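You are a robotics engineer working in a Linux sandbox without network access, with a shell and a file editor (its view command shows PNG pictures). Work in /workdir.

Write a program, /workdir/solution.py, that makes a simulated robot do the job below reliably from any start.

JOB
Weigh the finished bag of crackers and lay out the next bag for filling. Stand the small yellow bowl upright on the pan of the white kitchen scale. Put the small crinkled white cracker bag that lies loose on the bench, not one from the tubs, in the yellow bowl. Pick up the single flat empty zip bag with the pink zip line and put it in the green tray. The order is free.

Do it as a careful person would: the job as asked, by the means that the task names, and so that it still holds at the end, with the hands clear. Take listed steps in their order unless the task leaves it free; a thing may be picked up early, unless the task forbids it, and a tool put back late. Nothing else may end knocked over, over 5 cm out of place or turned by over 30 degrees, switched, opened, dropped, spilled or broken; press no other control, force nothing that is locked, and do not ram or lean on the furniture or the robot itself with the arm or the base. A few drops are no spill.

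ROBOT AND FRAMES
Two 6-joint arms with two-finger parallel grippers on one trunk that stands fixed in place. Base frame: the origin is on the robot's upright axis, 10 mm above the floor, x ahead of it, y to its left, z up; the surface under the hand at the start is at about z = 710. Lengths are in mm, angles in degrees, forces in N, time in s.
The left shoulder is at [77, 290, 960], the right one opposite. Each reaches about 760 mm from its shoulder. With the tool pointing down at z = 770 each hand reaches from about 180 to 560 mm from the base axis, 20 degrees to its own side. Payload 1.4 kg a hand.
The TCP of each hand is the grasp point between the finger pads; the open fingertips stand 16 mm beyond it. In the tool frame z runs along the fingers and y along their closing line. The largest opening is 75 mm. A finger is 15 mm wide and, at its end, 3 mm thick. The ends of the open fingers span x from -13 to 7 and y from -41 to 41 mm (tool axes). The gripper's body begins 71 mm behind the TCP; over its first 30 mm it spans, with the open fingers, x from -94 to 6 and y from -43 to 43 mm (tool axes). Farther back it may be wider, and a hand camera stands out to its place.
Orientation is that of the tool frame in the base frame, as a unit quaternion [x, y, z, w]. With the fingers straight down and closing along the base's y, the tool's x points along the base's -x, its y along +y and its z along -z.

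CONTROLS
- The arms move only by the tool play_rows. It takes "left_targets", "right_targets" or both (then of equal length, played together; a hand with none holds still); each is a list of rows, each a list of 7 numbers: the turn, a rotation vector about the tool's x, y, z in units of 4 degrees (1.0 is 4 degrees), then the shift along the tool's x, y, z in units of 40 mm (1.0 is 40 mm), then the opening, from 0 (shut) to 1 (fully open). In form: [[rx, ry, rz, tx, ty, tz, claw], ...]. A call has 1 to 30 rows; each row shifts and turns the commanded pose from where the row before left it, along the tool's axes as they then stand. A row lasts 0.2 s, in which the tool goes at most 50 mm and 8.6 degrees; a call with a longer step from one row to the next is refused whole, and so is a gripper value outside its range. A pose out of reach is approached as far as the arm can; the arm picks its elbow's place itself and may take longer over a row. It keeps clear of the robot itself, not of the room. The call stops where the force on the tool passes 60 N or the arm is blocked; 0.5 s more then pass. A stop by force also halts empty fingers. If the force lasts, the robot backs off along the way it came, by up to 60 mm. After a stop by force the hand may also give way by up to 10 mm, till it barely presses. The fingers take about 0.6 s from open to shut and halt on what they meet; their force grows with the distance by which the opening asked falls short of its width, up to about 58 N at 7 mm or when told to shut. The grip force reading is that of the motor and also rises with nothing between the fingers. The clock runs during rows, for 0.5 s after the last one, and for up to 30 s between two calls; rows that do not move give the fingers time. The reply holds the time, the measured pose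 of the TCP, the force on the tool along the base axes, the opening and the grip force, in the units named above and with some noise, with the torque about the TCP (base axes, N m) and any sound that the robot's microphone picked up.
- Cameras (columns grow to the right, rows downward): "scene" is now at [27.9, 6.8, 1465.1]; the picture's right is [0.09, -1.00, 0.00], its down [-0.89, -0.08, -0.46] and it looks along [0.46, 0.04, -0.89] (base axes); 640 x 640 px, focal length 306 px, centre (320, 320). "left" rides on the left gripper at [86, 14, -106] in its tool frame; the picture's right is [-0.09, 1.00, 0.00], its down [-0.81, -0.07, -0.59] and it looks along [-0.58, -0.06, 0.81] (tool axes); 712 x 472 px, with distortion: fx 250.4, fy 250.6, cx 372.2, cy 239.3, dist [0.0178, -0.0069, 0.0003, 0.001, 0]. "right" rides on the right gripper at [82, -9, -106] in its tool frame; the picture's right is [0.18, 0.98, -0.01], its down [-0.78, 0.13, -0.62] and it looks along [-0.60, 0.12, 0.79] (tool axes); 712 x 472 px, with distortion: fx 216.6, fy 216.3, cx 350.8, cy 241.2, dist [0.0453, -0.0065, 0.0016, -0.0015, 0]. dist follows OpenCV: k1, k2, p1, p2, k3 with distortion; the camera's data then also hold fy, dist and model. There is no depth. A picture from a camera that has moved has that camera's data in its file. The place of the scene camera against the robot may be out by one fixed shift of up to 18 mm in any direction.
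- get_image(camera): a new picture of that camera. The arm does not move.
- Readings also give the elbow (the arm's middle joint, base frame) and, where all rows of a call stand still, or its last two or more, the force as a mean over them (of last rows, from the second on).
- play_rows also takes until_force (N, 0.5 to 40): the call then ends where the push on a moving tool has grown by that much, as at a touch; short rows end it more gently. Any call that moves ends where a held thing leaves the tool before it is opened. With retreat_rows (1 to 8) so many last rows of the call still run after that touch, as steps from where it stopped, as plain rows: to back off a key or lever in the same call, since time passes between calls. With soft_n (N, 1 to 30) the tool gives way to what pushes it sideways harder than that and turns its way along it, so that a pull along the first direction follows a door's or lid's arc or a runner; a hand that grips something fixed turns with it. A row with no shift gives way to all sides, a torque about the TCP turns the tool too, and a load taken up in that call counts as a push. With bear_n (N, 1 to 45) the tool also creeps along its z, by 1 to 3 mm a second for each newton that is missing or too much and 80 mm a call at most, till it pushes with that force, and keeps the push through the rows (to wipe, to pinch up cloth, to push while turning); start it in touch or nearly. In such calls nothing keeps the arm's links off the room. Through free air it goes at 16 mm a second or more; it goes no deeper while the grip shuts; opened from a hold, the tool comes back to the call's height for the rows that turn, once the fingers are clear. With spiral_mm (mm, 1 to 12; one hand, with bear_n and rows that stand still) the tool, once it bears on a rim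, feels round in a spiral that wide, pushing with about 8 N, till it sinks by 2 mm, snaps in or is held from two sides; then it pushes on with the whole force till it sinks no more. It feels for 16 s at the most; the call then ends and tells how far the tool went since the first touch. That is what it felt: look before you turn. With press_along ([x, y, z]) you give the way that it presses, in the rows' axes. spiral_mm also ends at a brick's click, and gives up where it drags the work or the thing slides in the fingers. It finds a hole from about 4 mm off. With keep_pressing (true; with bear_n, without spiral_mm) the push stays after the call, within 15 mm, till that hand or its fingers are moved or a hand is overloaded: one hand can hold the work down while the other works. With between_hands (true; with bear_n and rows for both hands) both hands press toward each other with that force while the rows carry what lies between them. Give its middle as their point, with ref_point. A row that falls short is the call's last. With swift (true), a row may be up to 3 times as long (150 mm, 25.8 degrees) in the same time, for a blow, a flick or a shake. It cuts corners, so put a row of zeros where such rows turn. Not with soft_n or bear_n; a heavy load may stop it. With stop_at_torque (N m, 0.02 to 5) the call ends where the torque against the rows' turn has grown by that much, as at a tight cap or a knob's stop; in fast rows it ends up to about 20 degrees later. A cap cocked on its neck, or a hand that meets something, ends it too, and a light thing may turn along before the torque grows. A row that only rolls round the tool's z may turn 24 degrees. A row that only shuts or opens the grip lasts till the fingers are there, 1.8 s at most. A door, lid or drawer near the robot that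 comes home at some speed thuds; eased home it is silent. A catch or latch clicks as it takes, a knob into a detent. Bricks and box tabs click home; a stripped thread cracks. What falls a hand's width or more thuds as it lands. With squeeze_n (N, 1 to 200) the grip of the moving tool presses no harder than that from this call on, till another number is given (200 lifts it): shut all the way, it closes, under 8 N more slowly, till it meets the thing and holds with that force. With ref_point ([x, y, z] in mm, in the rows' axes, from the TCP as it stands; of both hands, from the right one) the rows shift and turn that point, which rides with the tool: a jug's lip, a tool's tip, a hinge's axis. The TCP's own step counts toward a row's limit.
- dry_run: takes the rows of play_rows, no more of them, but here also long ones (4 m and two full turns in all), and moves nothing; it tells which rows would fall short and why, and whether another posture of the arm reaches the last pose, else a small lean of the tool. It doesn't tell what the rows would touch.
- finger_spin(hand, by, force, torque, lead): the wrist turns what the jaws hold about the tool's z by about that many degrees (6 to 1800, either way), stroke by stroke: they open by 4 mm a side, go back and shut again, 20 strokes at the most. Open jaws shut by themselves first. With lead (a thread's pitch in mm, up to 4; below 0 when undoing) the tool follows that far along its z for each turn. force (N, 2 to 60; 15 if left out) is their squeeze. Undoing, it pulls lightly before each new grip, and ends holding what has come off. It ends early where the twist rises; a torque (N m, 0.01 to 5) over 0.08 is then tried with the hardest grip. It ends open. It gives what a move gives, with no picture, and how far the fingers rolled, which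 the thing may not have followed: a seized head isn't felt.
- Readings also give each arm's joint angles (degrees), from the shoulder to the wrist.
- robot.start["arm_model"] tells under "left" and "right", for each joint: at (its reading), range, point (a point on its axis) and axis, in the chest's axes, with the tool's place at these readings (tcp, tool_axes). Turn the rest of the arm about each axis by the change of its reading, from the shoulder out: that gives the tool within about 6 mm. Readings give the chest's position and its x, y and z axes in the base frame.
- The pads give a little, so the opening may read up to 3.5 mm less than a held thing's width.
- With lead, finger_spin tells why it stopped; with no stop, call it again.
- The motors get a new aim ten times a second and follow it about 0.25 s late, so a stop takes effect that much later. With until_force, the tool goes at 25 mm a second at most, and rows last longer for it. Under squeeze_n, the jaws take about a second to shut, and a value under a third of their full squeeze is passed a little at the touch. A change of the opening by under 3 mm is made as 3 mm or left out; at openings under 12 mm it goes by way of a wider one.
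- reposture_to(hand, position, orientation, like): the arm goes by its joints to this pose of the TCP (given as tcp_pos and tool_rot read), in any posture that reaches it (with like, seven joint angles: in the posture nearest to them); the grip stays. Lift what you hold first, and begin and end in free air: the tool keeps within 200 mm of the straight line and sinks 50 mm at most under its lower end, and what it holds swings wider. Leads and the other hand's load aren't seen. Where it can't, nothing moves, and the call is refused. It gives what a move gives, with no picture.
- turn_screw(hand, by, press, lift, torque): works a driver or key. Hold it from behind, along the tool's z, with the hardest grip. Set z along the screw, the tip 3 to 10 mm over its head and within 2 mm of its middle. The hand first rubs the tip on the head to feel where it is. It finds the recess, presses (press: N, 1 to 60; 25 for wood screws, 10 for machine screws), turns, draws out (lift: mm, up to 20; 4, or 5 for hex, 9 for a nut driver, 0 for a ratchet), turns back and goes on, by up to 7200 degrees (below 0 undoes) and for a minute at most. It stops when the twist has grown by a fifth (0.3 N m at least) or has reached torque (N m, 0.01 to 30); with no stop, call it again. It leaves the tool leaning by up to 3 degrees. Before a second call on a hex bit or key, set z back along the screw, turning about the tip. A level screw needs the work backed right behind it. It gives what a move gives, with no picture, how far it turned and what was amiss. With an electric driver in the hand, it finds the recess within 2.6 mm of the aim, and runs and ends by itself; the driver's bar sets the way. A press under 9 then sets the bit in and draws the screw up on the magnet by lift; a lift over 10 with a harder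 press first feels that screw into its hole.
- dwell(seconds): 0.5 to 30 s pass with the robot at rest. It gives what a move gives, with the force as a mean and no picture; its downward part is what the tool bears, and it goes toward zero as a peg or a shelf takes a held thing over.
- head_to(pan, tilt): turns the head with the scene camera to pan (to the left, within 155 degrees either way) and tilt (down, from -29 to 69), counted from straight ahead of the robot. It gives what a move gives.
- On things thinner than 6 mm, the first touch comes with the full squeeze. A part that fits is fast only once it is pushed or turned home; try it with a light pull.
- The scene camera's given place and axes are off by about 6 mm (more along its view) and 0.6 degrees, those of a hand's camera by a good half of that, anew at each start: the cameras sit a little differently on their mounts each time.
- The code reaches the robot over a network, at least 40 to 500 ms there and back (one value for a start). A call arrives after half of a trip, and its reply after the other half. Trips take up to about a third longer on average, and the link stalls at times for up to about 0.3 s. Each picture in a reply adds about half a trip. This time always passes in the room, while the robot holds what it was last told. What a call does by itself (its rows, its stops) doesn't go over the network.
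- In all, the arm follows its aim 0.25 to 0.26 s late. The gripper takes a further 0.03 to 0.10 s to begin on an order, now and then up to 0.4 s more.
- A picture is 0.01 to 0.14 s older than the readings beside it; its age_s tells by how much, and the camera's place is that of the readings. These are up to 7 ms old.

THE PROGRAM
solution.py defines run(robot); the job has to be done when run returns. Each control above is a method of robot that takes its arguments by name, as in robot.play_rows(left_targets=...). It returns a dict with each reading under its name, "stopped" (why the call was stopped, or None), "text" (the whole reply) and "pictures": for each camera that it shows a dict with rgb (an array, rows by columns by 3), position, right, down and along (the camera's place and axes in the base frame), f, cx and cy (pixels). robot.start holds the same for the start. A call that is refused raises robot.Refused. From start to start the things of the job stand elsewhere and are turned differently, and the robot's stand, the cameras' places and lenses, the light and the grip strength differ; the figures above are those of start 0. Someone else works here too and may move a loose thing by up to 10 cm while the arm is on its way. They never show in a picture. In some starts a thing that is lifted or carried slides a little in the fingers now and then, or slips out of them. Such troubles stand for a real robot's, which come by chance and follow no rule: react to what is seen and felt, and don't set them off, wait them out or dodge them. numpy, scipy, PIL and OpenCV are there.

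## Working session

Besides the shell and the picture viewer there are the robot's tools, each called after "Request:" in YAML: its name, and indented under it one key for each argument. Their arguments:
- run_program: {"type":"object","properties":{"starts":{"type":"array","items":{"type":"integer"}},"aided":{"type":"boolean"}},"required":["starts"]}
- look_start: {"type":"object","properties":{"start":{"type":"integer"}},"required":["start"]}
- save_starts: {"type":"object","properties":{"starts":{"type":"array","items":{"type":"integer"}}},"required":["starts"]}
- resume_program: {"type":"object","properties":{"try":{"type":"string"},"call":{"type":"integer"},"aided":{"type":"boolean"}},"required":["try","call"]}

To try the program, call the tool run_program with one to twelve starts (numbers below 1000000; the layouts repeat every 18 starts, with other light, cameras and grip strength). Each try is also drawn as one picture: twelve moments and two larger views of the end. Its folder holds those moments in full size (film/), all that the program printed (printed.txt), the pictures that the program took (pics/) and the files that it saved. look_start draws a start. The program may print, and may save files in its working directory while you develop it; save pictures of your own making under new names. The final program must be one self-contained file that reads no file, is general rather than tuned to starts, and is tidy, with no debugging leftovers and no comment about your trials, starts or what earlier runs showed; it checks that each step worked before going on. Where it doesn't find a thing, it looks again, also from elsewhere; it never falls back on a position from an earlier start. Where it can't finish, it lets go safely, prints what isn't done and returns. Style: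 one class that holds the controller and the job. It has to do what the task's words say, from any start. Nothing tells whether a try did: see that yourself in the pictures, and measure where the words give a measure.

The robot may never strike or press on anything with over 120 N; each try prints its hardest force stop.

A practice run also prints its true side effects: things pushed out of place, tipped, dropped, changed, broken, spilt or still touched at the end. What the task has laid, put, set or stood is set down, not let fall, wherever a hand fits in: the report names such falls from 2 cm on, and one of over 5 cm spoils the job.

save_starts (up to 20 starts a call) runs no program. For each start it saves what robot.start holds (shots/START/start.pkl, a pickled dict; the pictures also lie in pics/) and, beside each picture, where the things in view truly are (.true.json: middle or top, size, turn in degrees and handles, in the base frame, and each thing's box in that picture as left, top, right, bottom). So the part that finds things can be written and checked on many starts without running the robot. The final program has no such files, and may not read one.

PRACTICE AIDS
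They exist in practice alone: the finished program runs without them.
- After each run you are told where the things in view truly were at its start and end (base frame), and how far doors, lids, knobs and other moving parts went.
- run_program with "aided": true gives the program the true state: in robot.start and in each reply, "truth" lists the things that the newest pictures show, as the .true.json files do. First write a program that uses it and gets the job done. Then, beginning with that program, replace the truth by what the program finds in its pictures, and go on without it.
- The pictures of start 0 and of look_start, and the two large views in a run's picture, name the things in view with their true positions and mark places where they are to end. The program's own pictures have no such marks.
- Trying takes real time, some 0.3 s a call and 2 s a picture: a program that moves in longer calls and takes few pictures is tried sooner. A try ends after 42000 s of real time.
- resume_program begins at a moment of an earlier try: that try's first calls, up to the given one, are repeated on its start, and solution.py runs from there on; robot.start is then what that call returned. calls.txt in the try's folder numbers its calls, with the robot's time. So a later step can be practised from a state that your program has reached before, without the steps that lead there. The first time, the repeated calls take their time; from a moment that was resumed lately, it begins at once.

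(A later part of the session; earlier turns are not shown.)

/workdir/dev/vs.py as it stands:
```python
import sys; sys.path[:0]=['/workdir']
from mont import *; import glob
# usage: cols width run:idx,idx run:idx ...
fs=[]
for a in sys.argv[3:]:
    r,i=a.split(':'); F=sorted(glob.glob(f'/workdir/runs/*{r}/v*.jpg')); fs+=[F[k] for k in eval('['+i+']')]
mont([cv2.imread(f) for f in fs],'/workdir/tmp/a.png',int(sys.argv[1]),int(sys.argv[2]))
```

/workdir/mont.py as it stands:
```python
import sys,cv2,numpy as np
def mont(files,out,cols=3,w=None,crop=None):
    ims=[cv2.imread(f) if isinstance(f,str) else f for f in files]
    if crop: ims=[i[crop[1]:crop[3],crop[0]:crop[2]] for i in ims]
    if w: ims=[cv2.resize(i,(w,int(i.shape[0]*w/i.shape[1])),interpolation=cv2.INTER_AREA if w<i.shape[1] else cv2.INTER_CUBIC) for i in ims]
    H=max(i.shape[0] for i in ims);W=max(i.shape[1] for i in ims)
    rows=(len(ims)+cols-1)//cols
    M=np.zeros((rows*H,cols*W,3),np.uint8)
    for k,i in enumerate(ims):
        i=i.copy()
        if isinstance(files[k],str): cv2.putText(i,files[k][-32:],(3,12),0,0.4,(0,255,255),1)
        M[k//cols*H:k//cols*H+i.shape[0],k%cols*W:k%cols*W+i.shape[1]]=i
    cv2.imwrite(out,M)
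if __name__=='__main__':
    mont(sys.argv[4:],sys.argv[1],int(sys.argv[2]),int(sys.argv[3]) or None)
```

Request:
run_program:
  starts: [2019,2022,2023,2024,2025,2026,2027,2028,2029,2030,2031,2037]

```text
start 2019: the program ran to its end; ended at 271 s after 205 calls; force stops 0; side effects: none; picture: runs/034_start2019/film.png
truly, at the start (base frame, mm): small yellow bowl middle [220.0, 85.0, 752.0], turned -30.0 degrees; kitchen scale pan top [496.0, 254.0, 746.0], turned 47.0 degrees; fresh cracker bag middle [424.0, -23.0, 738.0], turned 15.0 degrees; weighing bowl top [220.0, 85.0, 732.0], turned -30.0 degrees; empty zip bag middle [488.0, -121.0, 729.0], its own corners [[451.0, -164.0, 729.0], [512.0, -172.0, 728.0], [525.0, -81.0, 729.0], [464.0, -73.0, 729.0]], 100% lying open; mixed cracker bag middle [567.0, 60.0, 881.0], turned -85.0 degrees; mixed cracker bag middle [579.0, 136.0, 894.0], turned -122.0 degrees; mixed cracker bag middle [603.0, 77.0, 926.0], turned 109.0 degrees; mixed cracker bag middle [605.0, 6.0, 908.0], turned 15.0 degrees; mixed cracker bag middle [577.0, 118.0, 829.0], turned -129.0 degrees; hanging edge of the table cloth middle [459.0, -269.0, 671.0], its own corners [[304.0, -115.0, 509.0], [622.0, -435.0, 683.0], [623.0, -435.0, 708.0], [296.0, -103.0, 708.0]], 37% lying open; mixed cracker bag middle [614.0, -12.0, 869.0], turned 153.0 degrees; kitchen scale middle [510.0, 241.0, 737.0], turned 47.0 degrees; mixed cracker bag middle [646.0, 50.0, 915.0], turned -42.0 degrees; mixed cracker bag middle [640.0, 169.0, 917.0], turned -155.0 degrees; mixed cracker bag middle [585.0, 78.0, 762.0], turned 15.0 degrees
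truly, at the end (base frame, mm): small yellow bowl middle [496.0, 254.0, 770.0], turned 34.0 degrees; kitchen scale pan top [496.0, 254.0, 746.0], turned 47.0 degrees; fresh cracker bag middle [497.0, 257.0, 763.0]; weighing bowl top [496.0, 254.0, 750.0], turned 34.0 degrees; empty zip bag middle [576.0, -253.0, 735.0], its own corners [[538.0, -284.0, 735.0], [593.0, -297.0, 732.0], [617.0, -228.0, 733.0], [559.0, -207.0, 734.0]], 86% lying open; green tray top [609.0, -290.0, 732.0], turned 130.0 degrees; kitchen scale middle [510.0, 241.0, 737.0], turned 47.0 degrees; hanging edge of the table cloth middle [459.0, -269.0, 671.0], its own corners [[304.0, -115.0, 509.0], [622.0, -435.0, 683.0], [623.0, -435.0, 708.0], [296.0, -103.0, 708.0]], 37% lying open
truly, parts that move: kitchen scale tare button slides from 0 (shut) to 2 (open) mm: -0 at the start, -0 to -0 on the way, -0 at the end
Stopped a step: there is no clear way to the bowl
END time 271.2 calls 205

start 2022: the program ran to its end; ended at 232 s after 123 calls; force stops 0; side effects: none; picture: runs/034_start2022/film.png
truly, at the start (base frame, mm): small yellow bowl middle [278.0, 51.0, 737.0], turned -119.0 degrees; kitchen scale pan top [460.0, 280.0, 731.0], turned 38.0 degrees; fresh cracker bag middle [376.0, -69.0, 723.0], turned 18.0 degrees; weighing bowl top [278.0, 51.0, 717.0], turned -119.0 degrees; empty zip bag middle [497.0, -134.0, 713.0], its own corners [[462.0, -179.0, 714.0], [524.0, -184.0, 714.0], [531.0, -92.0, 713.0], [470.0, -88.0, 713.0]], 100% lying open; mixed cracker bag middle [574.0, 127.0, 878.0], turned -119.0 degrees; mixed cracker bag middle [566.0, 51.0, 866.0], turned -82.0 degrees; mixed cracker bag middle [601.0, 70.0, 910.0], turned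 112.0 degrees; mixed cracker bag middle [622.0, 95.0, 901.0], turned -133.0 degrees; mixed cracker bag middle [573.0, 110.0, 813.0], turned -126.0 degrees; mixed cracker bag middle [607.0, -1.0, 893.0], turned 18.0 degrees; mixed cracker bag middle [575.0, 38.0, 815.0], turned -66.0 degrees; mixed cracker bag middle [633.0, 164.0, 901.0], turned -152.0 degrees; mixed cracker bag middle [632.0, 61.0, 861.0], turned -154.0 degrees; mixed cracker bag middle [632.0, 93.0, 882.0], turned 110.0 degrees; mixed cracker bag middle [645.0, 45.0, 899.0], turned -39.0 degrees
truly, at the end (base frame, mm): small yellow bowl middle [464.0, 278.0, 755.0], turned -67.0 degrees; kitchen scale pan top [460.0, 280.0, 731.0], turned 38.0 degrees; fresh cracker bag middle [465.0, 276.0, 748.0]; weighing bowl top [464.0, 278.0, 735.0], turned -67.0 degrees; empty zip bag middle [589.0, -280.0, 719.0], its own corners [[557.0, -320.0, 719.0], [617.0, -322.0, 723.0], [623.0, -246.0, 717.0], [562.0, -239.0, 718.0]], 91% lying open; green tray top [679.0, -330.0, 717.0], turned 148.0 degrees; kitchen scale middle [471.0, 266.0, 722.0], turned 38.0 degrees; hanging edge of the table cloth middle [475.0, -283.0, 655.0], its own corners [[313.0, -137.0, 493.0], [647.0, -440.0, 667.0], [648.0, -440.0, 693.0], [303.0, -126.0, 693.0]], 37% lying open
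truly, parts that move: kitchen scale tare button slides from 0 (shut) to 2 (open) mm: -0 at the start, -0 to -0 on the way, -0 at the end
END time 230.8 calls 123

start 2023: the program ran to its end; ended at 283 s after 163 calls; force stops 0; side effects: none; picture: runs/034_start2023/film.png
truly, at the start (base frame, mm): small yellow bowl middle [379.0, 104.0, 742.0], turned -88.0 degrees; kitchen scale pan top [551.0, 192.0, 736.0], turned 28.0 degrees; fresh cracker bag middle [500.0, -50.0, 728.0], turned 65.0 degrees; weighing bowl top [379.0, 104.0, 722.0], turned -88.0 degrees; empty zip bag middle [531.0, -181.0, 719.0], its own corners [[489.0, -220.0, 719.0], [549.0, -235.0, 719.0], [572.0, -146.0, 719.0], [512.0, -131.0, 719.0]], 100% lying open; green tray top [635.0, -373.0, 722.0], turned -51.0 degrees; hanging edge of the table cloth middle [488.0, -327.0, 661.0], its own corners [[349.0, -158.0, 499.0], [633.0, -509.0, 673.0], [634.0, -508.0, 699.0], [342.0, -145.0, 699.0]], 37% lying open; mixed cracker bag middle [661.0, -68.0, 899.0], turned 9.0 degrees; mixed cracker bag middle [668.0, -87.0, 859.0], turned 147.0 degrees; mixed cracker bag middle [629.0, -10.0, 871.0], turned -91.0 degrees; mixed cracker bag middle [647.0, 63.0, 884.0], turned -127.0 degrees; kitchen scale middle [560.0, 176.0, 727.0], turned 28.0 degrees; mixed cracker bag middle [666.0, 3.0, 916.0], turned 103.0 degrees; mixed cracker bag middle [644.0, 46.0, 819.0], turned -134.0 degrees; mixed cracker bag middle [650.0, -56.0, 767.0], turned -54.0 degrees; mixed cracker bag middle [690.0, 24.0, 907.0], turned -141.0 degrees
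truly, at the end (base frame, mm): small yellow bowl middle [379.0, 100.0, 742.0], turned -89.0 degrees; kitchen scale pan top [551.0, 192.0, 736.0], turned 28.0 degrees; fresh cracker bag middle [375.0, 95.0, 735.0]; weighing bowl top [379.0, 100.0, 722.0], turned -89.0 degrees; empty zip bag middle [620.0, -357.0, 727.0], its own corners [[586.0, -393.0, 723.0], [647.0, -398.0, 725.0], [648.0, -332.0, 725.0], [601.0, -317.0, 739.0]], 75% lying open; green tray top [635.0, -373.0, 722.0], turned -51.0 degrees; hanging edge of the table cloth middle [488.0, -327.0, 661.0], its own corners [[349.0, -158.0, 499.0], [633.0, -509.0, 673.0], [634.0, -508.0, 699.0], [342.0, -145.0, 699.0]], 37% lying open
truly, parts that move: kitchen scale tare button slides from 0 (shut) to 2 (open) mm: -0 at the start, -0 to -0 on the way, -0 at the end
Stopped a step: no hand has a clear way to take the bowl to the scale
Stopped a step: no hand has a clear way to take the bowl to the scale
Stopped a step: no hand has a clear way to take the bowl to the scale
Stopped a step: no hand has a clear way to take the bowl to the scale
Stopped a step: no hand has a clear way to take the bowl to the scale
Stopped a step: no hand has a clear way to take the bowl to the scale
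Stopped a step: no hand has a clear way to take the bowl to the scale
Stopped a step: no hand has a clear way to take the bowl to the scale
Not done: the bowl is not seen at the scale.
END time 271.9 calls 163

start 2024: the program ran to its end; ended at 253 s after 149 calls; force stops 0; side effects: none; picture: runs/034_start2024/film.png
truly, at the start (base frame, mm): small yellow bowl middle [308.0, 131.0, 743.0], turned 148.0 degrees; kitchen scale pan top [548.0, 262.0, 737.0], turned 48.0 degrees; fresh cracker bag middle [388.0, -46.0, 729.0], turned 118.0 degrees; weighing bowl top [308.0, 131.0, 723.0], turned 148.0 degrees; empty zip bag middle [528.0, -129.0, 720.0], its own corners [[487.0, -168.0, 720.0], [547.0, -182.0, 720.0], [568.0, -93.0, 719.0], [508.0, -78.0, 719.0]], 100% lying open; green tray top [635.0, -319.0, 723.0], turned -50.0 degrees; mixed cracker bag middle [641.0, 118.0, 885.0], turned -127.0 degrees; mixed cracker bag middle [623.0, 44.0, 872.0], turned -90.0 degrees; kitchen scale middle [562.0, 250.0, 728.0], turned 48.0 degrees; mixed cracker bag middle [638.0, 101.0, 820.0], turned -133.0 degrees; mixed cracker bag middle [660.0, 57.0, 917.0], turned 104.0 degrees; mixed cracker bag middle [656.0, -13.0, 899.0], turned 10.0 degrees; mixed cracker bag middle [684.0, 79.0, 907.0], turned -140.0 degrees; hanging edge of the table cloth middle [487.0, -275.0, 661.0], its own corners [[346.0, -108.0, 500.0], [636.0, -454.0, 673.0], [636.0, -454.0, 699.0], [338.0, -96.0, 699.0]], 37% lying open; mixed cracker bag middle [642.0, 60.0, 753.0], turned 10.0 degrees; mixed cracker bag middle [689.0, 45.0, 867.0], turned -162.0 degrees
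truly, at the end (base frame, mm): small yellow bowl middle [553.0, 260.0, 761.0], turned -176.0 degrees; kitchen scale pan top [548.0, 262.0, 737.0], turned 48.0 degrees; fresh cracker bag middle [563.0, 244.0, 762.0]; weighing bowl top [553.0, 260.0, 741.0], turned -176.0 degrees; empty zip bag middle [570.0, -245.0, 725.0], its own corners [[537.0, -284.0, 726.0], [599.0, -287.0, 725.0], [602.0, -209.0, 723.0], [540.0, -206.0, 724.0]], 94% lying open; green tray top [635.0, -319.0, 723.0], turned -50.0 degrees; kitchen scale middle [562.0, 250.0, 728.0], turned 48.0 degrees
truly, parts that move: kitchen scale tare button slides from 0 (shut) to 2 (open) mm: -0 at the start, -0 to -0 on the way, -0 at the end
END time 252.7 calls 149

start 2025: the program ran to its end; ended at 205 s after 125 calls; force stops 0; side effects: none; picture: runs/034_start2025/film.png
truly, at the start (base frame, mm): small yellow bowl middle [311.0, 49.0, 741.0], turned 39.0 degrees; kitchen scale pan top [541.0, 233.0, 735.0], turned 34.0 degrees; fresh cracker bag middle [414.0, -70.0, 727.0], turned 169.0 degrees; weighing bowl top [311.0, 49.0, 721.0], turned 39.0 degrees; empty zip bag middle [522.0, -141.0, 718.0], its own corners [[482.0, -182.0, 718.0], [543.0, -194.0, 718.0], [561.0, -103.0, 718.0], [500.0, -91.0, 718.0]], 100% lying open; mixed cracker bag middle [612.0, 35.0, 870.0], turned -89.0 degrees; mixed cracker bag middle [628.0, 110.0, 883.0], turned -125.0 degrees; hanging edge of the table cloth middle [483.0, -286.0, 660.0], its own corners [[338.0, -123.0, 498.0], [636.0, -462.0, 672.0], [636.0, -462.0, 697.0], [330.0, -110.0, 697.0]], 37% lying open; mixed cracker bag middle [626.0, 93.0, 818.0], turned -132.0 degrees; mixed cracker bag middle [646.0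, -21.0, 897.0], turned 12.0 degrees; mixed cracker bag middle [648.0, 50.0, 915.0], turned 105.0 degrees; kitchen scale middle [551.0, 219.0, 726.0], turned 34.0 degrees; mixed cracker bag middle [654.0, -40.0, 858.0], turned 149.0 degrees; mixed cracker bag middle [672.0, 72.0, 905.0], turned -139.0 degrees; mixed cracker bag middle [678.0, 38.0, 866.0], turned -161.0 degrees; mixed cracker bag middle [630.0, 52.0, 751.0], turned 12.0 degrees
truly, at the end (base frame, mm): small yellow bowl middle [542.0, 239.0, 759.0], turned 64.0 degrees; kitchen scale pan top [541.0, 233.0, 735.0], turned 34.0 degrees; fresh cracker bag middle [544.0, 238.0, 752.0]; weighing bowl top [542.0, 239.0, 739.0], turned 64.0 degrees; empty zip bag middle [613.0, -312.0, 723.0], its own corners [[589.0, -357.0, 722.0], [650.0, -349.0, 722.0], [633.0, -269.0, 721.0], [575.0, -285.0, 724.0]], 91% lying open; green tray top [661.0, -330.0, 721.0], turned -36.0 degrees; hanging edge of the table cloth middle [483.0, -286.0, 660.0], its own corners [[338.0, -123.0, 498.0], [636.0, -462.0, 672.0], [636.0, -462.0, 697.0], [330.0, -110.0, 697.0]], 37% lying open
truly, parts that move: kitchen scale tare button slides from 0 (shut) to 2 (open) mm: -0 at the start, -0 to -0 on the way, -0 at the end
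END time 204.8 calls 125

start 2026: the program ran to its end; ended at 180 s after 118 calls; force stops 0; side effects: none; picture: runs/034_start2026/film.png
truly, at the start (base frame, mm): small yellow bowl middle [295.0, 88.0, 747.0], turned -117.0 degrees; kitchen scale pan top [491.0, 217.0, 741.0], turned 28.0 degrees; fresh cracker bag middle [356.0, -87.0, 733.0], turned 53.0 degrees; weighing bowl top [295.0, 88.0, 727.0], turned -117.0 degrees; empty zip bag middle [475.0, -150.0, 723.0], its own corners [[436.0, -191.0, 724.0], [497.0, -203.0, 724.0], [514.0, -112.0, 723.0], [453.0, -101.0, 723.0]], 100% lying open; green tray top [620.0, -367.0, 727.0], turned 142.0 degrees; mixed cracker bag middle [598.0, -29.0, 903.0], turned 12.0 degrees; mixed cracker bag middle [607.0, -48.0, 863.0], turned 150.0 degrees; hanging edge of the table cloth middle [438.0, -296.0, 665.0], its own corners [[292.0, -134.0, 503.0], [593.0, -471.0, 677.0], [593.0, -470.0, 703.0], [283.0, -122.0, 703.0]], 37% lying open; mixed cracker bag middle [564.0, 27.0, 876.0], turned -88.0 degrees; mixed cracker bag middle [579.0, 102.0, 888.0], turned -125.0 degrees; mixed cracker bag middle [600.0, 42.0, 920.0], turned 106.0 degrees; mixed cracker bag middle [576.0, 84.0, 823.0], turned -131.0 degrees; mixed cracker bag middle [641.0, 12.0, 909.0], turned -45.0 degrees; mixed cracker bag middle [674.0, -64.0, 907.0], turned 12.0 degrees; mixed cracker bag middle [587.0, -18.0, 771.0], turned -51.0 degrees
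truly, at the end (base frame, mm): small yellow bowl middle [490.0, 220.0, 765.0], turned -59.0 degrees; kitchen scale pan top [491.0, 217.0, 741.0], turned 28.0 degrees; fresh cracker bag middle [491.0, 221.0, 758.0]; weighing bowl top [490.0, 220.0, 745.0], turned -59.0 degrees; empty zip bag middle [582.0, -332.0, 730.0], its own corners [[551.0, -371.0, 729.0], [610.0, -373.0, 735.0], [616.0, -298.0, 730.0], [555.0, -291.0, 727.0]], 93% lying open; green tray top [620.0, -367.0, 727.0], turned 142.0 degrees; hanging edge of the table cloth middle [438.0, -296.0, 665.0], its own corners [[292.0, -134.0, 503.0], [593.0, -471.0, 677.0], [593.0, -470.0, 703.0], [283.0, -122.0, 703.0]], 37% lying open; kitchen scale middle [499.0, 201.0, 732.0], turned 28.0 degrees; green tray middle [620.0, -367.0, 745.0], turned 142.0 degrees
truly, parts that move: kitchen scale tare button slides from 0 (shut) to 2 (open) mm: -0 at the start, -0 to -0 on the way, -0 at the end
END time 179.7 calls 118

start 2027: the program ran to its end; ended at 372 s after 220 calls; force stops 0; side effects: none; picture: runs/034_start2027/film.png
truly, at the start (base frame, mm): small yellow bowl middle [313.0, 162.0, 742.0], turned 155.0 degrees; kitchen scale pan top [472.0, 290.0, 737.0], turned 56.0 degrees; fresh cracker bag middle [432.0, -1.0, 728.0], turned 55.0 degrees; weighing bowl top [313.0, 162.0, 723.0], turned 155.0 degrees; empty zip bag middle [521.0, -95.0, 719.0], its own corners [[486.0, -140.0, 719.0], [547.0, -145.0, 719.0], [556.0, -54.0, 719.0], [494.0, -49.0, 719.0]], 100% lying open; green tray top [655.0, -267.0, 723.0], turned -42.0 degrees; mixed cracker bag middle [595.0, 166.0, 884.0], turned -118.0 degrees; mixed cracker bag middle [589.0, 90.0, 871.0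], turned -82.0 degrees; mixed cracker bag middle [595.0, 148.0, 819.0], turned -125.0 degrees; mixed cracker bag middle [623.0, 109.0, 916.0], turned 113.0 degrees; kitchen scale middle [487.0, 280.0, 728.0], turned 56.0 degrees; mixed cracker bag middle [597.0, 77.0, 821.0], turned -65.0 degrees; mixed cracker bag middle [643.0, 134.0, 907.0], turned -132.0 degrees; mixed cracker bag middle [630.0, 38.0, 899.0], turned 19.0 degrees; mixed cracker bag middle [641.0, 20.0, 859.0], turned 156.0 degrees; hanging edge of the table cloth middle [503.0, -246.0, 661.0], its own corners [[338.0, -103.0, 499.0], [677.0, -401.0, 673.0], [677.0, -400.0, 699.0], [328.0, -91.0, 699.0]], 37% lying open
truly, at the end (base frame, mm): small yellow bowl middle [476.0, 286.0, 760.0], turned -162.0 degrees; kitchen scale pan top [472.0, 290.0, 737.0], turned 56.0 degrees; fresh cracker bag middle [473.0, 276.0, 756.0]; weighing bowl top [476.0, 286.0, 741.0], turned -162.0 degrees; empty zip bag middle [570.0, -201.0, 728.0], its own corners [[566.0, -251.0, 724.0], [610.0, -207.0, 724.0], [592.0, -168.0, 730.0], [534.0, -172.0, 737.0]], 78% lying open; green tray top [655.0, -267.0, 723.0], turned -42.0 degrees; kitchen scale middle [487.0, 280.0, 728.0], turned 56.0 degrees; hanging edge of the table cloth middle [503.0, -246.0, 661.0], its own corners [[338.0, -103.0, 499.0], [677.0, -401.0, 673.0], [677.0, -400.0, 699.0], [328.0, -91.0, 699.0]], 37% lying open; kitchen scale tare button middle [589.0, 278.0, 738.0], slid to -0.0 (shut 0.0, open 2.0)
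truly, parts that move: kitchen scale tare button slides from 0 (shut) to 2 (open) mm: -0 at the start, -0 to -0 on the way, -0 at the end
Stopped a step: the zip bag could not be pinched
END time 371.8 calls 220

start 2028: the program ran to its end; ended at 214 s after 139 calls; force stops 0; side effects: none; picture: runs/034_start2028/film.png
truly, at the start (base frame, mm): small yellow bowl middle [314.0, 118.0, 749.0], turned 149.0 degrees; kitchen scale pan top [450.0, 267.0, 743.0], turned 58.0 degrees; fresh cracker bag middle [380.0, -84.0, 735.0], turned -77.0 degrees; weighing bowl top [314.0, 118.0, 729.0], turned 149.0 degrees; empty zip bag middle [491.0, -121.0, 725.0], its own corners [[456.0, -166.0, 725.0], [517.0, -171.0, 725.0], [526.0, -80.0, 725.0], [464.0, -74.0, 725.0]], 100% lying open; green tray top [599.0, -245.0, 729.0], turned 127.0 degrees; mixed cracker bag middle [570.0, 139.0, 890.0], turned -119.0 degrees; mixed cracker bag middle [562.0, 63.0, 878.0], turned -83.0 degrees; mixed cracker bag middle [596.0, 82.0, 922.0], turned 112.0 degrees; mixed cracker bag middle [569.0, 122.0, 825.0], turned -126.0 degrees; kitchen scale middle [465.0, 258.0, 734.0], turned 58.0 degrees; mixed cracker bag middle [570.0, 50.0, 827.0], turned -66.0 degrees; mixed cracker bag middle [617.0, 106.0, 913.0], turned -133.0 degrees; mixed cracker bag middle [602.0, 11.0, 905.0], turned 18.0 degrees; mixed cracker bag middle [629.0, 176.0, 913.0], turned -153.0 degrees; mixed cracker bag middle [619.0, 176.0, 856.0], turned -166.0 degrees
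truly, at the end (base frame, mm): small yellow bowl middle [451.0, 263.0, 767.0], turned -175.0 degrees; kitchen scale pan top [450.0, 267.0, 743.0], turned 58.0 degrees; fresh cracker bag middle [449.0, 257.0, 760.0]; weighing bowl top [451.0, 263.0, 747.0], turned -175.0 degrees; empty zip bag middle [567.0, -199.0, 732.0], its own corners [[534.0, -232.0, 735.0], [592.0, -243.0, 738.0], [596.0, -161.0, 729.0], [538.0, -161.0, 729.0]], 87% lying open; green tray top [599.0, -244.0, 729.0], turned 127.0 degrees; kitchen scale middle [465.0, 258.0, 734.0], turned 58.0 degrees; kitchen scale tare button middle [567.0, 259.0, 744.0], slid to -0.0 (shut 0.0, open 2.0); hanging edge of the table cloth middle [469.0, -270.0, 667.0], its own corners [[307.0, -123.0, 505.0], [639.0, -429.0, 679.0], [640.0, -429.0, 705.0], [298.0, -112.0, 705.0]], 37% lying open; mixed cracker bag middle [570.0, 139.0, 890.0], turned -119.0 degrees
truly, parts that move: kitchen scale tare button slides from 0 (shut) to 2 (open) mm: -0 at the start, -0 to -0 on the way, -0 at the end
END time 214.3 calls 139

start 2029: the program ran to its end; ended at 196 s after 124 calls; force stops 0; side effects: none; picture: runs/034_start2029/film.png
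truly, at the start (base frame, mm): small yellow bowl middle [256.0, 91.0, 753.0], turned 147.0 degrees; kitchen scale pan top [443.0, 313.0, 747.0], turned 42.0 degrees; fresh cracker bag middle [333.0, -51.0, 739.0], turned -179.0 degrees; weighing bowl top [256.0, 91.0, 733.0], turned 147.0 degrees; empty zip bag middle [463.0, -92.0, 730.0], its own corners [[427.0, -136.0, 730.0], [488.0, -143.0, 730.0], [499.0, -52.0, 729.0], [438.0, -44.0, 729.0]], 100% lying open; green tray top [596.0, -278.0, 733.0], turned -43.0 degrees; mixed cracker bag middle [551.0, 166.0, 895.0], turned -121.0 degrees; mixed cracker bag middle [541.0, 90.0, 882.0], turned -85.0 degrees; mixed cracker bag middle [576.0, 107.0, 926.0], turned 110.0 degrees; mixed cracker bag middle [578.0, 37.0, 909.0], turned 16.0 degrees; mixed cracker bag middle [588.0, 18.0, 869.0], turned 153.0 degrees; hanging edge of the table cloth middle [435.0, -240.0, 671.0], its own corners [[279.0, -87.0, 509.0], [600.0, -405.0, 683.0], [600.0, -404.0, 709.0], [270.0, -75.0, 709.0]], 37% lying open; mixed cracker bag middle [597.0, 131.0, 917.0], turned -135.0 degrees; mixed cracker bag middle [550.0, 148.0, 830.0], turned -128.0 degrees; mixed cracker bag middle [548.0, 77.0, 831.0], turned -69.0 degrees; mixed cracker bag middle [597.0, 171.0, 869.0], turned -123.0 degrees
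truly, at the end (base frame, mm): small yellow bowl middle [443.0, 313.0, 771.0], turned -166.0 degrees; kitchen scale pan top [443.0, 313.0, 747.0], turned 42.0 degrees; fresh cracker bag middle [444.0, 316.0, 765.0]; weighing bowl top [443.0, 313.0, 751.0], turned -166.0 degrees; empty zip bag middle [589.0, -263.0, 736.0], its own corners [[563.0, -308.0, 734.0], [625.0, -303.0, 733.0], [607.0, -216.0, 735.0], [551.0, -240.0, 734.0]], 92% lying open; green tray top [596.0, -278.0, 733.0], turned -43.0 degrees; kitchen scale middle [455.0, 300.0, 738.0], turned 42.0 degrees; kitchen scale tare button middle [553.0, 272.0, 748.0], slid to -0.0 (shut 0.0, open 2.0); mixed cracker bag middle [551.0, 166.0, 895.0], turned -121.0 degrees; hanging edge of the table cloth middle [435.0, -240.0, 671.0], its own corners [[279.0, -87.0, 509.0], [600.0, -405.0, 683.0], [600.0, -404.0, 709.0], [270.0, -75.0, 709.0]], 37% lying open; mixed cracker bag middle [612.0, 200.0, 917.0], turned -155.0 degrees; green tray middle [596.0, -278.0, 751.0], turned -43.0 degrees; mixed cracker bag middle [601.0, 201.0, 860.0], turned -168.0 degrees
truly, parts that move: kitchen scale tare button slides from 0 (shut) to 2 (open) mm: -0 at the start, -0 to -0 on the way, -0 at the end
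END time 196.2 calls 124

start 2030: the program ran to its end; ended at 403 s after 248 calls; force stops 4, the hardest at 64 N; side effects: none; picture: runs/034_start2030/film.png
truly, at the start (base frame, mm): small yellow bowl middle [285.0, 122.0, 749.0], turned 92.0 degrees; kitchen scale pan top [476.0, 223.0, 743.0], turned 42.0 degrees; fresh cracker bag middle [412.0, -30.0, 735.0], turned -79.0 degrees; weighing bowl top [285.0, 122.0, 729.0], turned 92.0 degrees; empty zip bag middle [449.0, -155.0, 726.0], its own corners [[411.0, -197.0, 726.0], [472.0, -207.0, 726.0], [487.0, -116.0, 725.0], [426.0, -106.0, 725.0]], 100% lying open; green tray top [618.0, -393.0, 729.0], turned -33.0 degrees; mixed cracker bag middle [549.0, 99.0, 891.0], turned -124.0 degrees; mixed cracker bag middle [535.0, 24.0, 878.0], turned -87.0 degrees; mixed cracker bag middle [547.0, 81.0, 826.0], turned -131.0 degrees; mixed cracker bag middle [571.0, 39.0, 923.0], turned 107.0 degrees; mixed cracker bag middle [594.0, 62.0, 913.0], turned -138.0 degrees; kitchen scale middle [488.0, 209.0, 734.0], turned 42.0 degrees; mixed cracker bag middle [595.0, 102.0, 865.0], turned -126.0 degrees; mixed cracker bag middle [542.0, 10.0, 828.0], turned -71.0 degrees; mixed cracker bag middle [611.0, 130.0, 913.0], turned -157.0 degrees; mixed cracker bag middle [570.0, -32.0, 905.0], turned 13.0 degrees
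truly, at the end (base frame, mm): small yellow bowl middle [477.0, 221.0, 767.0], turned 124.0 degrees; kitchen scale pan top [476.0, 223.0, 743.0], turned 42.0 degrees; fresh cracker bag middle [482.0, 217.0, 761.0]; weighing bowl top [477.0, 221.0, 747.0], turned 124.0 degrees; empty zip bag middle [371.0, -125.0, 729.0], its own corners [[344.0, -164.0, 728.0], [403.0, -160.0, 728.0], [399.0, -89.0, 725.0], [342.0, -92.0, 740.0]], 80% lying open; green tray top [618.0, -393.0, 729.0], turned -33.0 degrees; hanging edge of the table cloth middle [415.0, -301.0, 667.0], its own corners [[266.0, -142.0, 506.0], [572.0, -473.0, 679.0], [572.0, -473.0, 705.0], [257.0, -130.0, 705.0]], 37% lying open; green tray middle [618.0, -393.0, 747.0], turned -33.0 degrees; kitchen scale middle [488.0, 209.0, 734.0], turned 42.0 degrees
truly, parts that move: kitchen scale tare button slides from 0 (shut) to 2 (open) mm: -0 at the start, -0 to -0 on the way, -0 at the end
Stopped a step: the zip bag could not be pinched
Stopped a step: the zip bag is not where it was
Stopped a step: the right hand stopped: stopped in row 3 (right hand): the force on the tool passed its limit at 63 N (the readings are from after the stop); the commanded pose is now the measured one
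Stopped a step: the zip bag is not where it was
Stopped a step: the right hand stopped: stopped in row 3 (right hand): the force on the tool passed its limit at 62 N (the readings are from after the stop); the commanded pose is now the measured one
Stopped a step: the right hand stopped: stopped in row 3 (right hand): the force on the tool passed its limit at 64 N (the readings are from after the stop); the commanded pose is now the measured one
Stopped a step: the right hand stopped: stopped in row 4 (right hand): the force on the tool passed its limit at 60 N (the readings are from after the stop); the commanded pose is now the measured one
Not done: the zip bag is not seen at the tray.
END time 402.4 calls 248

start 2031: the program ran to its end; ended at 198 s after 119 calls; force stops 0; side effects: none; picture: runs/034_start2031/film.png
truly, at the start (base frame, mm): small yellow bowl middle [260.0, 149.0, 744.0], turned -38.0 degrees; kitchen scale pan top [482.0, 215.0, 738.0], turned 42.0 degrees; fresh cracker bag middle [329.0, -102.0, 730.0], turned 176.0 degrees; weighing bowl top [260.0, 149.0, 724.0], turned -38.0 degrees; empty zip bag middle [445.0, -149.0, 721.0], its own corners [[403.0, -188.0, 721.0], [463.0, -203.0, 721.0], [486.0, -114.0, 721.0], [426.0, -98.0, 721.0]], 100% lying open; green tray top [549.0, -341.0, 724.0], turned -51.0 degrees; mixed cracker bag middle [543.0, 22.0, 873.0], turned -91.0 degrees; mixed cracker bag middle [561.0, 96.0, 886.0], turned -127.0 degrees; mixed cracker bag middle [580.0, 35.0, 918.0], turned 103.0 degrees; mixed cracker bag middle [558.0, 79.0, 821.0], turned -134.0 degrees; mixed cracker bag middle [604.0, 57.0, 909.0], turned -141.0 degrees; mixed cracker bag middle [575.0, -35.0, 900.0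], turned 9.0 degrees; kitchen scale middle [494.0, 201.0, 729.0], turned 42.0 degrees; mixed cracker bag middle [609.0, 22.0, 869.0], turned -163.0 degrees; mixed cracker bag middle [582.0, -55.0, 861.0], turned 147.0 degrees; mixed cracker bag middle [614.0, 53.0, 889.0], turned 101.0 degrees
truly, at the end (base frame, mm): small yellow bowl middle [483.0, 218.0, 762.0], turned 20.0 degrees; kitchen scale pan top [482.0, 215.0, 738.0], turned 42.0 degrees; fresh cracker bag middle [480.0, 218.0, 756.0]; weighing bowl top [483.0, 218.0, 742.0], turned 20.0 degrees; empty zip bag middle [548.0, -331.0, 729.0], its own corners [[505.0, -358.0, 724.0], [562.0, -381.0, 725.0], [588.0, -304.0, 725.0], [532.0, -288.0, 737.0]], 92% lying open; green tray top [549.0, -341.0, 724.0], turned -51.0 degrees; green tray middle [549.0, -341.0, 743.0], turned -51.0 degrees; hanging edge of the table cloth middle [403.0, -295.0, 663.0], its own corners [[264.0, -126.0, 501.0], [549.0, -476.0, 675.0], [549.0, -476.0, 701.0], [256.0, -113.0, 701.0]], 37% lying open; kitchen scale middle [494.0, 201.0, 729.0], turned 42.0 degrees
truly, parts that move: kitchen scale tare button slides from 0 (shut) to 2 (open) mm: -0 at the start, -0 to -0 on the way, -0 at the end
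END time 197.4 calls 119

start 2037: the program ran to its end; ended at 306 s after 174 calls; force stops 0; side effects: none; picture: runs/034_start2037/film.png
truly, at the start (base frame, mm): small yellow bowl middle [220.0, 85.0, 752.0], turned -30.0 degrees; kitchen scale pan top [496.0, 254.0, 746.0], turned 47.0 degrees; fresh cracker bag middle [424.0, -23.0, 738.0], turned 15.0 degrees; weighing bowl top [220.0, 85.0, 732.0], turned -30.0 degrees; empty zip bag middle [488.0, -121.0, 729.0], its own corners [[451.0, -164.0, 729.0], [512.0, -172.0, 728.0], [525.0, -81.0, 729.0], [464.0, -73.0, 729.0]], 100% lying open; green tray top [609.0, -290.0, 732.0], turned 130.0 degrees; mixed cracker bag middle [579.0, 136.0, 894.0], turned -122.0 degrees; mixed cracker bag middle [567.0, 60.0, 881.0], turned -85.0 degrees; mixed cracker bag middle [577.0, 118.0, 829.0], turned -129.0 degrees; mixed cracker bag middle [603.0, 77.0, 926.0], turned 109.0 degrees; kitchen scale middle [510.0, 241.0, 737.0], turned 47.0 degrees; mixed cracker bag middle [625.0, 101.0, 916.0], turned -136.0 degrees; mixed cracker bag middle [575.0, 47.0, 831.0], turned -69.0 degrees; mixed cracker bag middle [605.0, 6.0, 908.0], turned 15.0 degrees; mixed cracker bag middle [640.0, 169.0, 917.0], turned -155.0 degrees; mixed cracker bag middle [614.0, -12.0, 869.0], turned 153.0 degrees
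truly, at the end (base frame, mm): small yellow bowl middle [502.0, 254.0, 770.0], turned -3.0 degrees; kitchen scale pan top [496.0, 254.0, 746.0], turned 47.0 degrees; fresh cracker bag middle [514.0, 268.0, 769.0]; weighing bowl top [502.0, 254.0, 750.0], turned -3.0 degrees; empty zip bag middle [566.0, -231.0, 737.0], its own corners [[519.0, -251.0, 741.0], [560.0, -283.0, 733.0], [603.0, -220.0, 735.0], [578.0, -185.0, 741.0]], 76% lying open; green tray top [579.0, -233.0, 732.0], turned 123.0 degrees; kitchen scale middle [510.0, 241.0, 737.0], turned 47.0 degrees; hanging edge of the table cloth middle [459.0, -269.0, 671.0], its own corners [[304.0, -115.0, 509.0], [622.0, -435.0, 683.0], [623.0, -435.0, 708.0], [296.0, -103.0, 708.0]], 37% lying open
truly, parts that move: kitchen scale tare button slides from 0 (shut) to 2 (open) mm: -0 at the start, -0 to -0 on the way, -0 at the end
END time 305.1 calls 174
```

```bash
cd /workdir; grep MOUNT runs/034_start2030/dbg.txt; cut -c1-150 runs/034_start2030/dbg.txt | sed -n '/PLAN zip/,$p' | grep -v '^  mv' | head -48; grep LOOK runs/034_start2030/dbg.txt | head -4 | cut -c1-150
```

```text
MOUNT left [-8.  0.  1.]
MOUNT right [ 2.  -0.8 -2. ]
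PLAN zip bag right cost 3.4 off [ 0.   0.8 17.7] ypr [-9. 20.  0.] loc [-90.  20.  -0.] {'be': 55, 'tr': 46, 'tu': 47} 6.9s
135 LOOK 19 right z723 e[ 0.   2.3  0.3 -0.7 -3.2  5.5] sc(488,209,-48) zi(451,-157,81)
138 LOOK 20 right z723 e[-0.5  3.5  0.8 -0.7 -3.2  5.6] zi(451,-157,81)
  press 7 0 [-9. 20.  0.] [ 8.5  3.4 -6.6] z 16.1 [-9. 22. -1.] [-2.7, -1.8, 10.1] g 0.0
153 LOOK 21 right z723 e[-0.5  3.5  0.8 -0.7 -3.2  5.6]
  fingers 28.0 28.1 0.1
161 LOOK 22 right z723 e[-0.5  3.5  0.8 -0.7 -3.2  5.6]
Stopped a step: the zip bag could not be pinched
169 LOOK 23 scene z723 e[ 5.8 -7.1 -0.5 -0.   0.3  0.1] bo(476,220,-90 h18 t0,0) tu(632,38,-90) sc(488,209,-48) tr(622,-393,-33) cr(480,218,120 h27 t0
PLAN zip bag right cost 4.4 off [ 0.   0.8 17.7] ypr [-9. 20.  0.] loc [-90.  20.  -0.] {'be': 55, 'tr': 54, 'tu': 41} 5.8s
177 LOOK 24 right z723 e[-0.9  3.5  1.1 -0.8 -3.2  5.3] sc(488,209,-48)
Stopped a step: the zip bag is not where it was
183 LOOK 25 scene z723 e[ 5.6 -7.1 -0.5 -0.   0.3  0.1] bo(476,220,-89 h18 t0,-0) tu(632,38,-90) sc(488,209,-48) tr(622,-393,-33) cr(480,218,120 h27 t
PLAN zip bag right cost 5.4 off [-0.4  0.7 17.7] ypr [21. 20.  0.] loc [-60.  20.  -0.] {'be': 56, 'tu': 48} 4.2s
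190 LOOK 26 right z723 e[-1.9  2.3  6.1 -1.6 -4.1  4.8] bo(475,215,-92 h19 t0,-0) sc(488,209,-48) zi(448,-148,80)
194 LOOK 27 right z723 e[-3.4  2.3 10.2 -2.1 -3.4  4.5] bo(479,219,-90 h18 t-0,-0) sc(488,210,-48) zi(462,-166,49)
202 LOOK 28 right z723 e[ -5.5   2.7  32.8  -1.5 -10.3   4.2] zi(498,-166,74)
208 LOOK 29 right z723 e[-5.7  0.7 45.9 -3.5 -7.9  5.6] bo(549,376,-91 h4 t4,-8) sc(518,302,-28) zi(478,-152,81)
212 LOOK 30 right z724 e[-10.3  -2.4  40.4  -3.   -6.9   3.9] sc(533,314,-29) zi(477,-150,78)
220 LOOK 31 right z724 e[-8.6  0.3 34.  -2.9 -7.8  4. ] sc(542,321,11) zi(474,-154,77)
Stopped a step: the right hand stopped: stopped in row 3 (right hand): the force on the tool passed its limit at 63 N (the readings are from after the
234 LOOK 32 scene z724 e[ 6.3 -7.5 -3.2  0.   0.3  0.1] bo(489,227,-90 h-1 t2,-3) tu(630,38,-90) sc(487,209,-48) tr(619,-390,-33) cr(492,223,120 h9 t0
PLAN zip bag right cost 5.4 off [ 0.   0.8 17.7] ypr [-11.  20.   1.] loc [-90.  20.  -0.] {'be': 55, 'tr': 35, 'tu': 43} 3.8s
242 LOOK 33 right z724 e[-21.2  -6.8  32.6  -4.2 -13.3   4.2] zi(517,-177,80)
PLAN zip bag SLIDE right cost 2.7 off [ 0.2  6.7 16.4] ypr [57. 25. 22.] loc [-24.  26.  22.] {'be': 38, 'tr': 24} 5.3s
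250 LOOK 34 right z724 e[-20.   -7.1  11.    5.2 -10.5   2.6] zi(453,-146,73)
257 LOOK 35 right z725 e[-23.7  -5.9  10.9   7.5  -7.5   2.5] zi(452,-144,70)
262 LOOK 36 right z725 e[-19.9  -0.5  15.1   6.7  -5.3   1.9] zi(452,-144,69)
  press 3 0.0 [46. 25. 22.] [-46.1  59.3   1.2] z 25.2 [45. 24. 24.] [-0.5, -4.1, 7.5] g 0.0
284 LOOK 37 scene z725 e[ 6.4 -7.  -4.9  0.   0.2  0. ] bo(474,219,-86 h18 t0,-0) tu(629,38,-90) sc(486,208,-48) tr(617,-389,-33) cr(480,218,120 h28 t
PLAN zip bag right cost 6.7 off [-0.4  0.7 17.7] ypr [33. 20.  1.] loc [-60.  20.  -0.] {'be': 56, 'tu': 39} 4.4s
293 LOOK 38 right z726 e[-24.6   3.7  46.7  -1.9  -1.1   2.8] bo(490,313,-91 h19 t0,-0) sc(481,275,-56) zi(407,-95,90)
301 LOOK 39 right z726 e[-24.3   4.2  44.2  -3.4  -3.9   2.1] sc(478,269,-56)
Stopped a step: the zip bag is not where it was
312 LOOK 40 scene z726 e[ 7.  -7.1 -6.7  0.1  0.2 -0. ] bo(474,218,-84 h18 t0,-0) tu(628,37,-90) sc(486,207,-48) tr(616,-388,-33) cr(480,215,120 h28 t
PLAN zip bag right cost 5.8 off [ 0.4  0.7 17.7] ypr [-30.  20.   1.] loc [-120.   20.   -0.] {'be': 55} 4.1s
321 LOOK 41 right z726 e[-21.2   7.3  35.8  -2.   -5.2   0.9] zi(404,-148,84)
325 LOOK 42 right z726 e[-19.6   5.   41.   -0.9  -5.7   1.3] zi(401,-141,87)
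333 LOOK 43 right z726 e[-18.8   3.   34.9  -1.4  -7.    1.5] zi(401,-141,88)
Stopped a step: the right hand stopped: stopped in row 3 (right hand): the force on the tool passed its limit at 62 N (the readings are from after the
344 LOOK 44 scene z726 e[ 7.7 -6.6 -7.5  0.   0.2  0. ] bo(473,218,-82 h18 t0,-0) tu(627,38,-89) sc(485,207,-48) tr(616,-387,-33) cr(480,215,120 h28 t
PLAN zip bag right cost 6.3 off [ 0.   0.8 17.7] ypr [-4. 20.  1.] loc [-90.  20.  -0.] {'be': 56} 3.7s
352 LOOK 45 right z727 e[-43.    3.1  44.5  -3.8  -2.7   3.6] bo(495,261,-91 h19 t-0,0) sc(501,232,-49) zi(369,-131,86)
361 LOOK 46 right z727 e[-49.3   2.   35.4  -4.   -5.4   2.2] bo(516,290,-90 h19 t-0,-0) sc(505,237,-51) zi(369,-131,87)
Stopped a step: the right hand stopped: stopped in row 3 (right hand): the force on the tool passed its limit at 64 N (the readings are from after the
373 LOOK 47 scene z727 e[ 8.3 -6.5 -9.1  0.   0.2 -0. ] bo(472,217,-81 h19 t0,-0) tu(626,38,-89) sc(484,207,-48) tr(614,-386,-33) cr(477,215,120 h28 t
PLAN zip bag right cost 7.1 off [-1.1 -4.  17.2] ypr [-16.   3.   1.] loc [-105.    3.   -0.] {'tu': 41} 3.5s
380 LOOK 48 right z728 e[-24.8  -2.6  46.6  -4.1  -1.2   4.2] sc(484,207,-49) zi(372,-140,94)
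9 LOOK 0 scene z720 e[ 2.7  0.7 -2.2 -0.   0.2  0. ] bo(284,128,-89) tu(633,45,-90) sc(488,218,-48) tr(621,-387,-33) cr(413,-23,11) zi(451,-150,81)
17 LOOK 1 right z721 e[-0.9  4.6 -0.5 -0.9 -3.8  4.7] bo(286,121,-89) sc(490,209,-48) cr(413,-31,11) zi(450,-158,81)
22 LOOK 2 right z721 e[-1.2  4.7 -0.7 -0.8 -3.7  5.1] bo(286,121,-88) sc(490,209,-48) cr(413,-31,11) zi(450,-158,81)
32 LOOK 3 scene z721 e[ 5.9 -6.5 -1.2  0.1  0.3 -0.3] bo(286,121,-88) tu(634,36,-90) sc(490,209,-48) tr(619,-395,-33)
```

```bash
cd /workdir && python3 dev/vs.py 3 520 034_start2030:20,21,22,24,27,28,31,33,43
```

```text
(no output)
```

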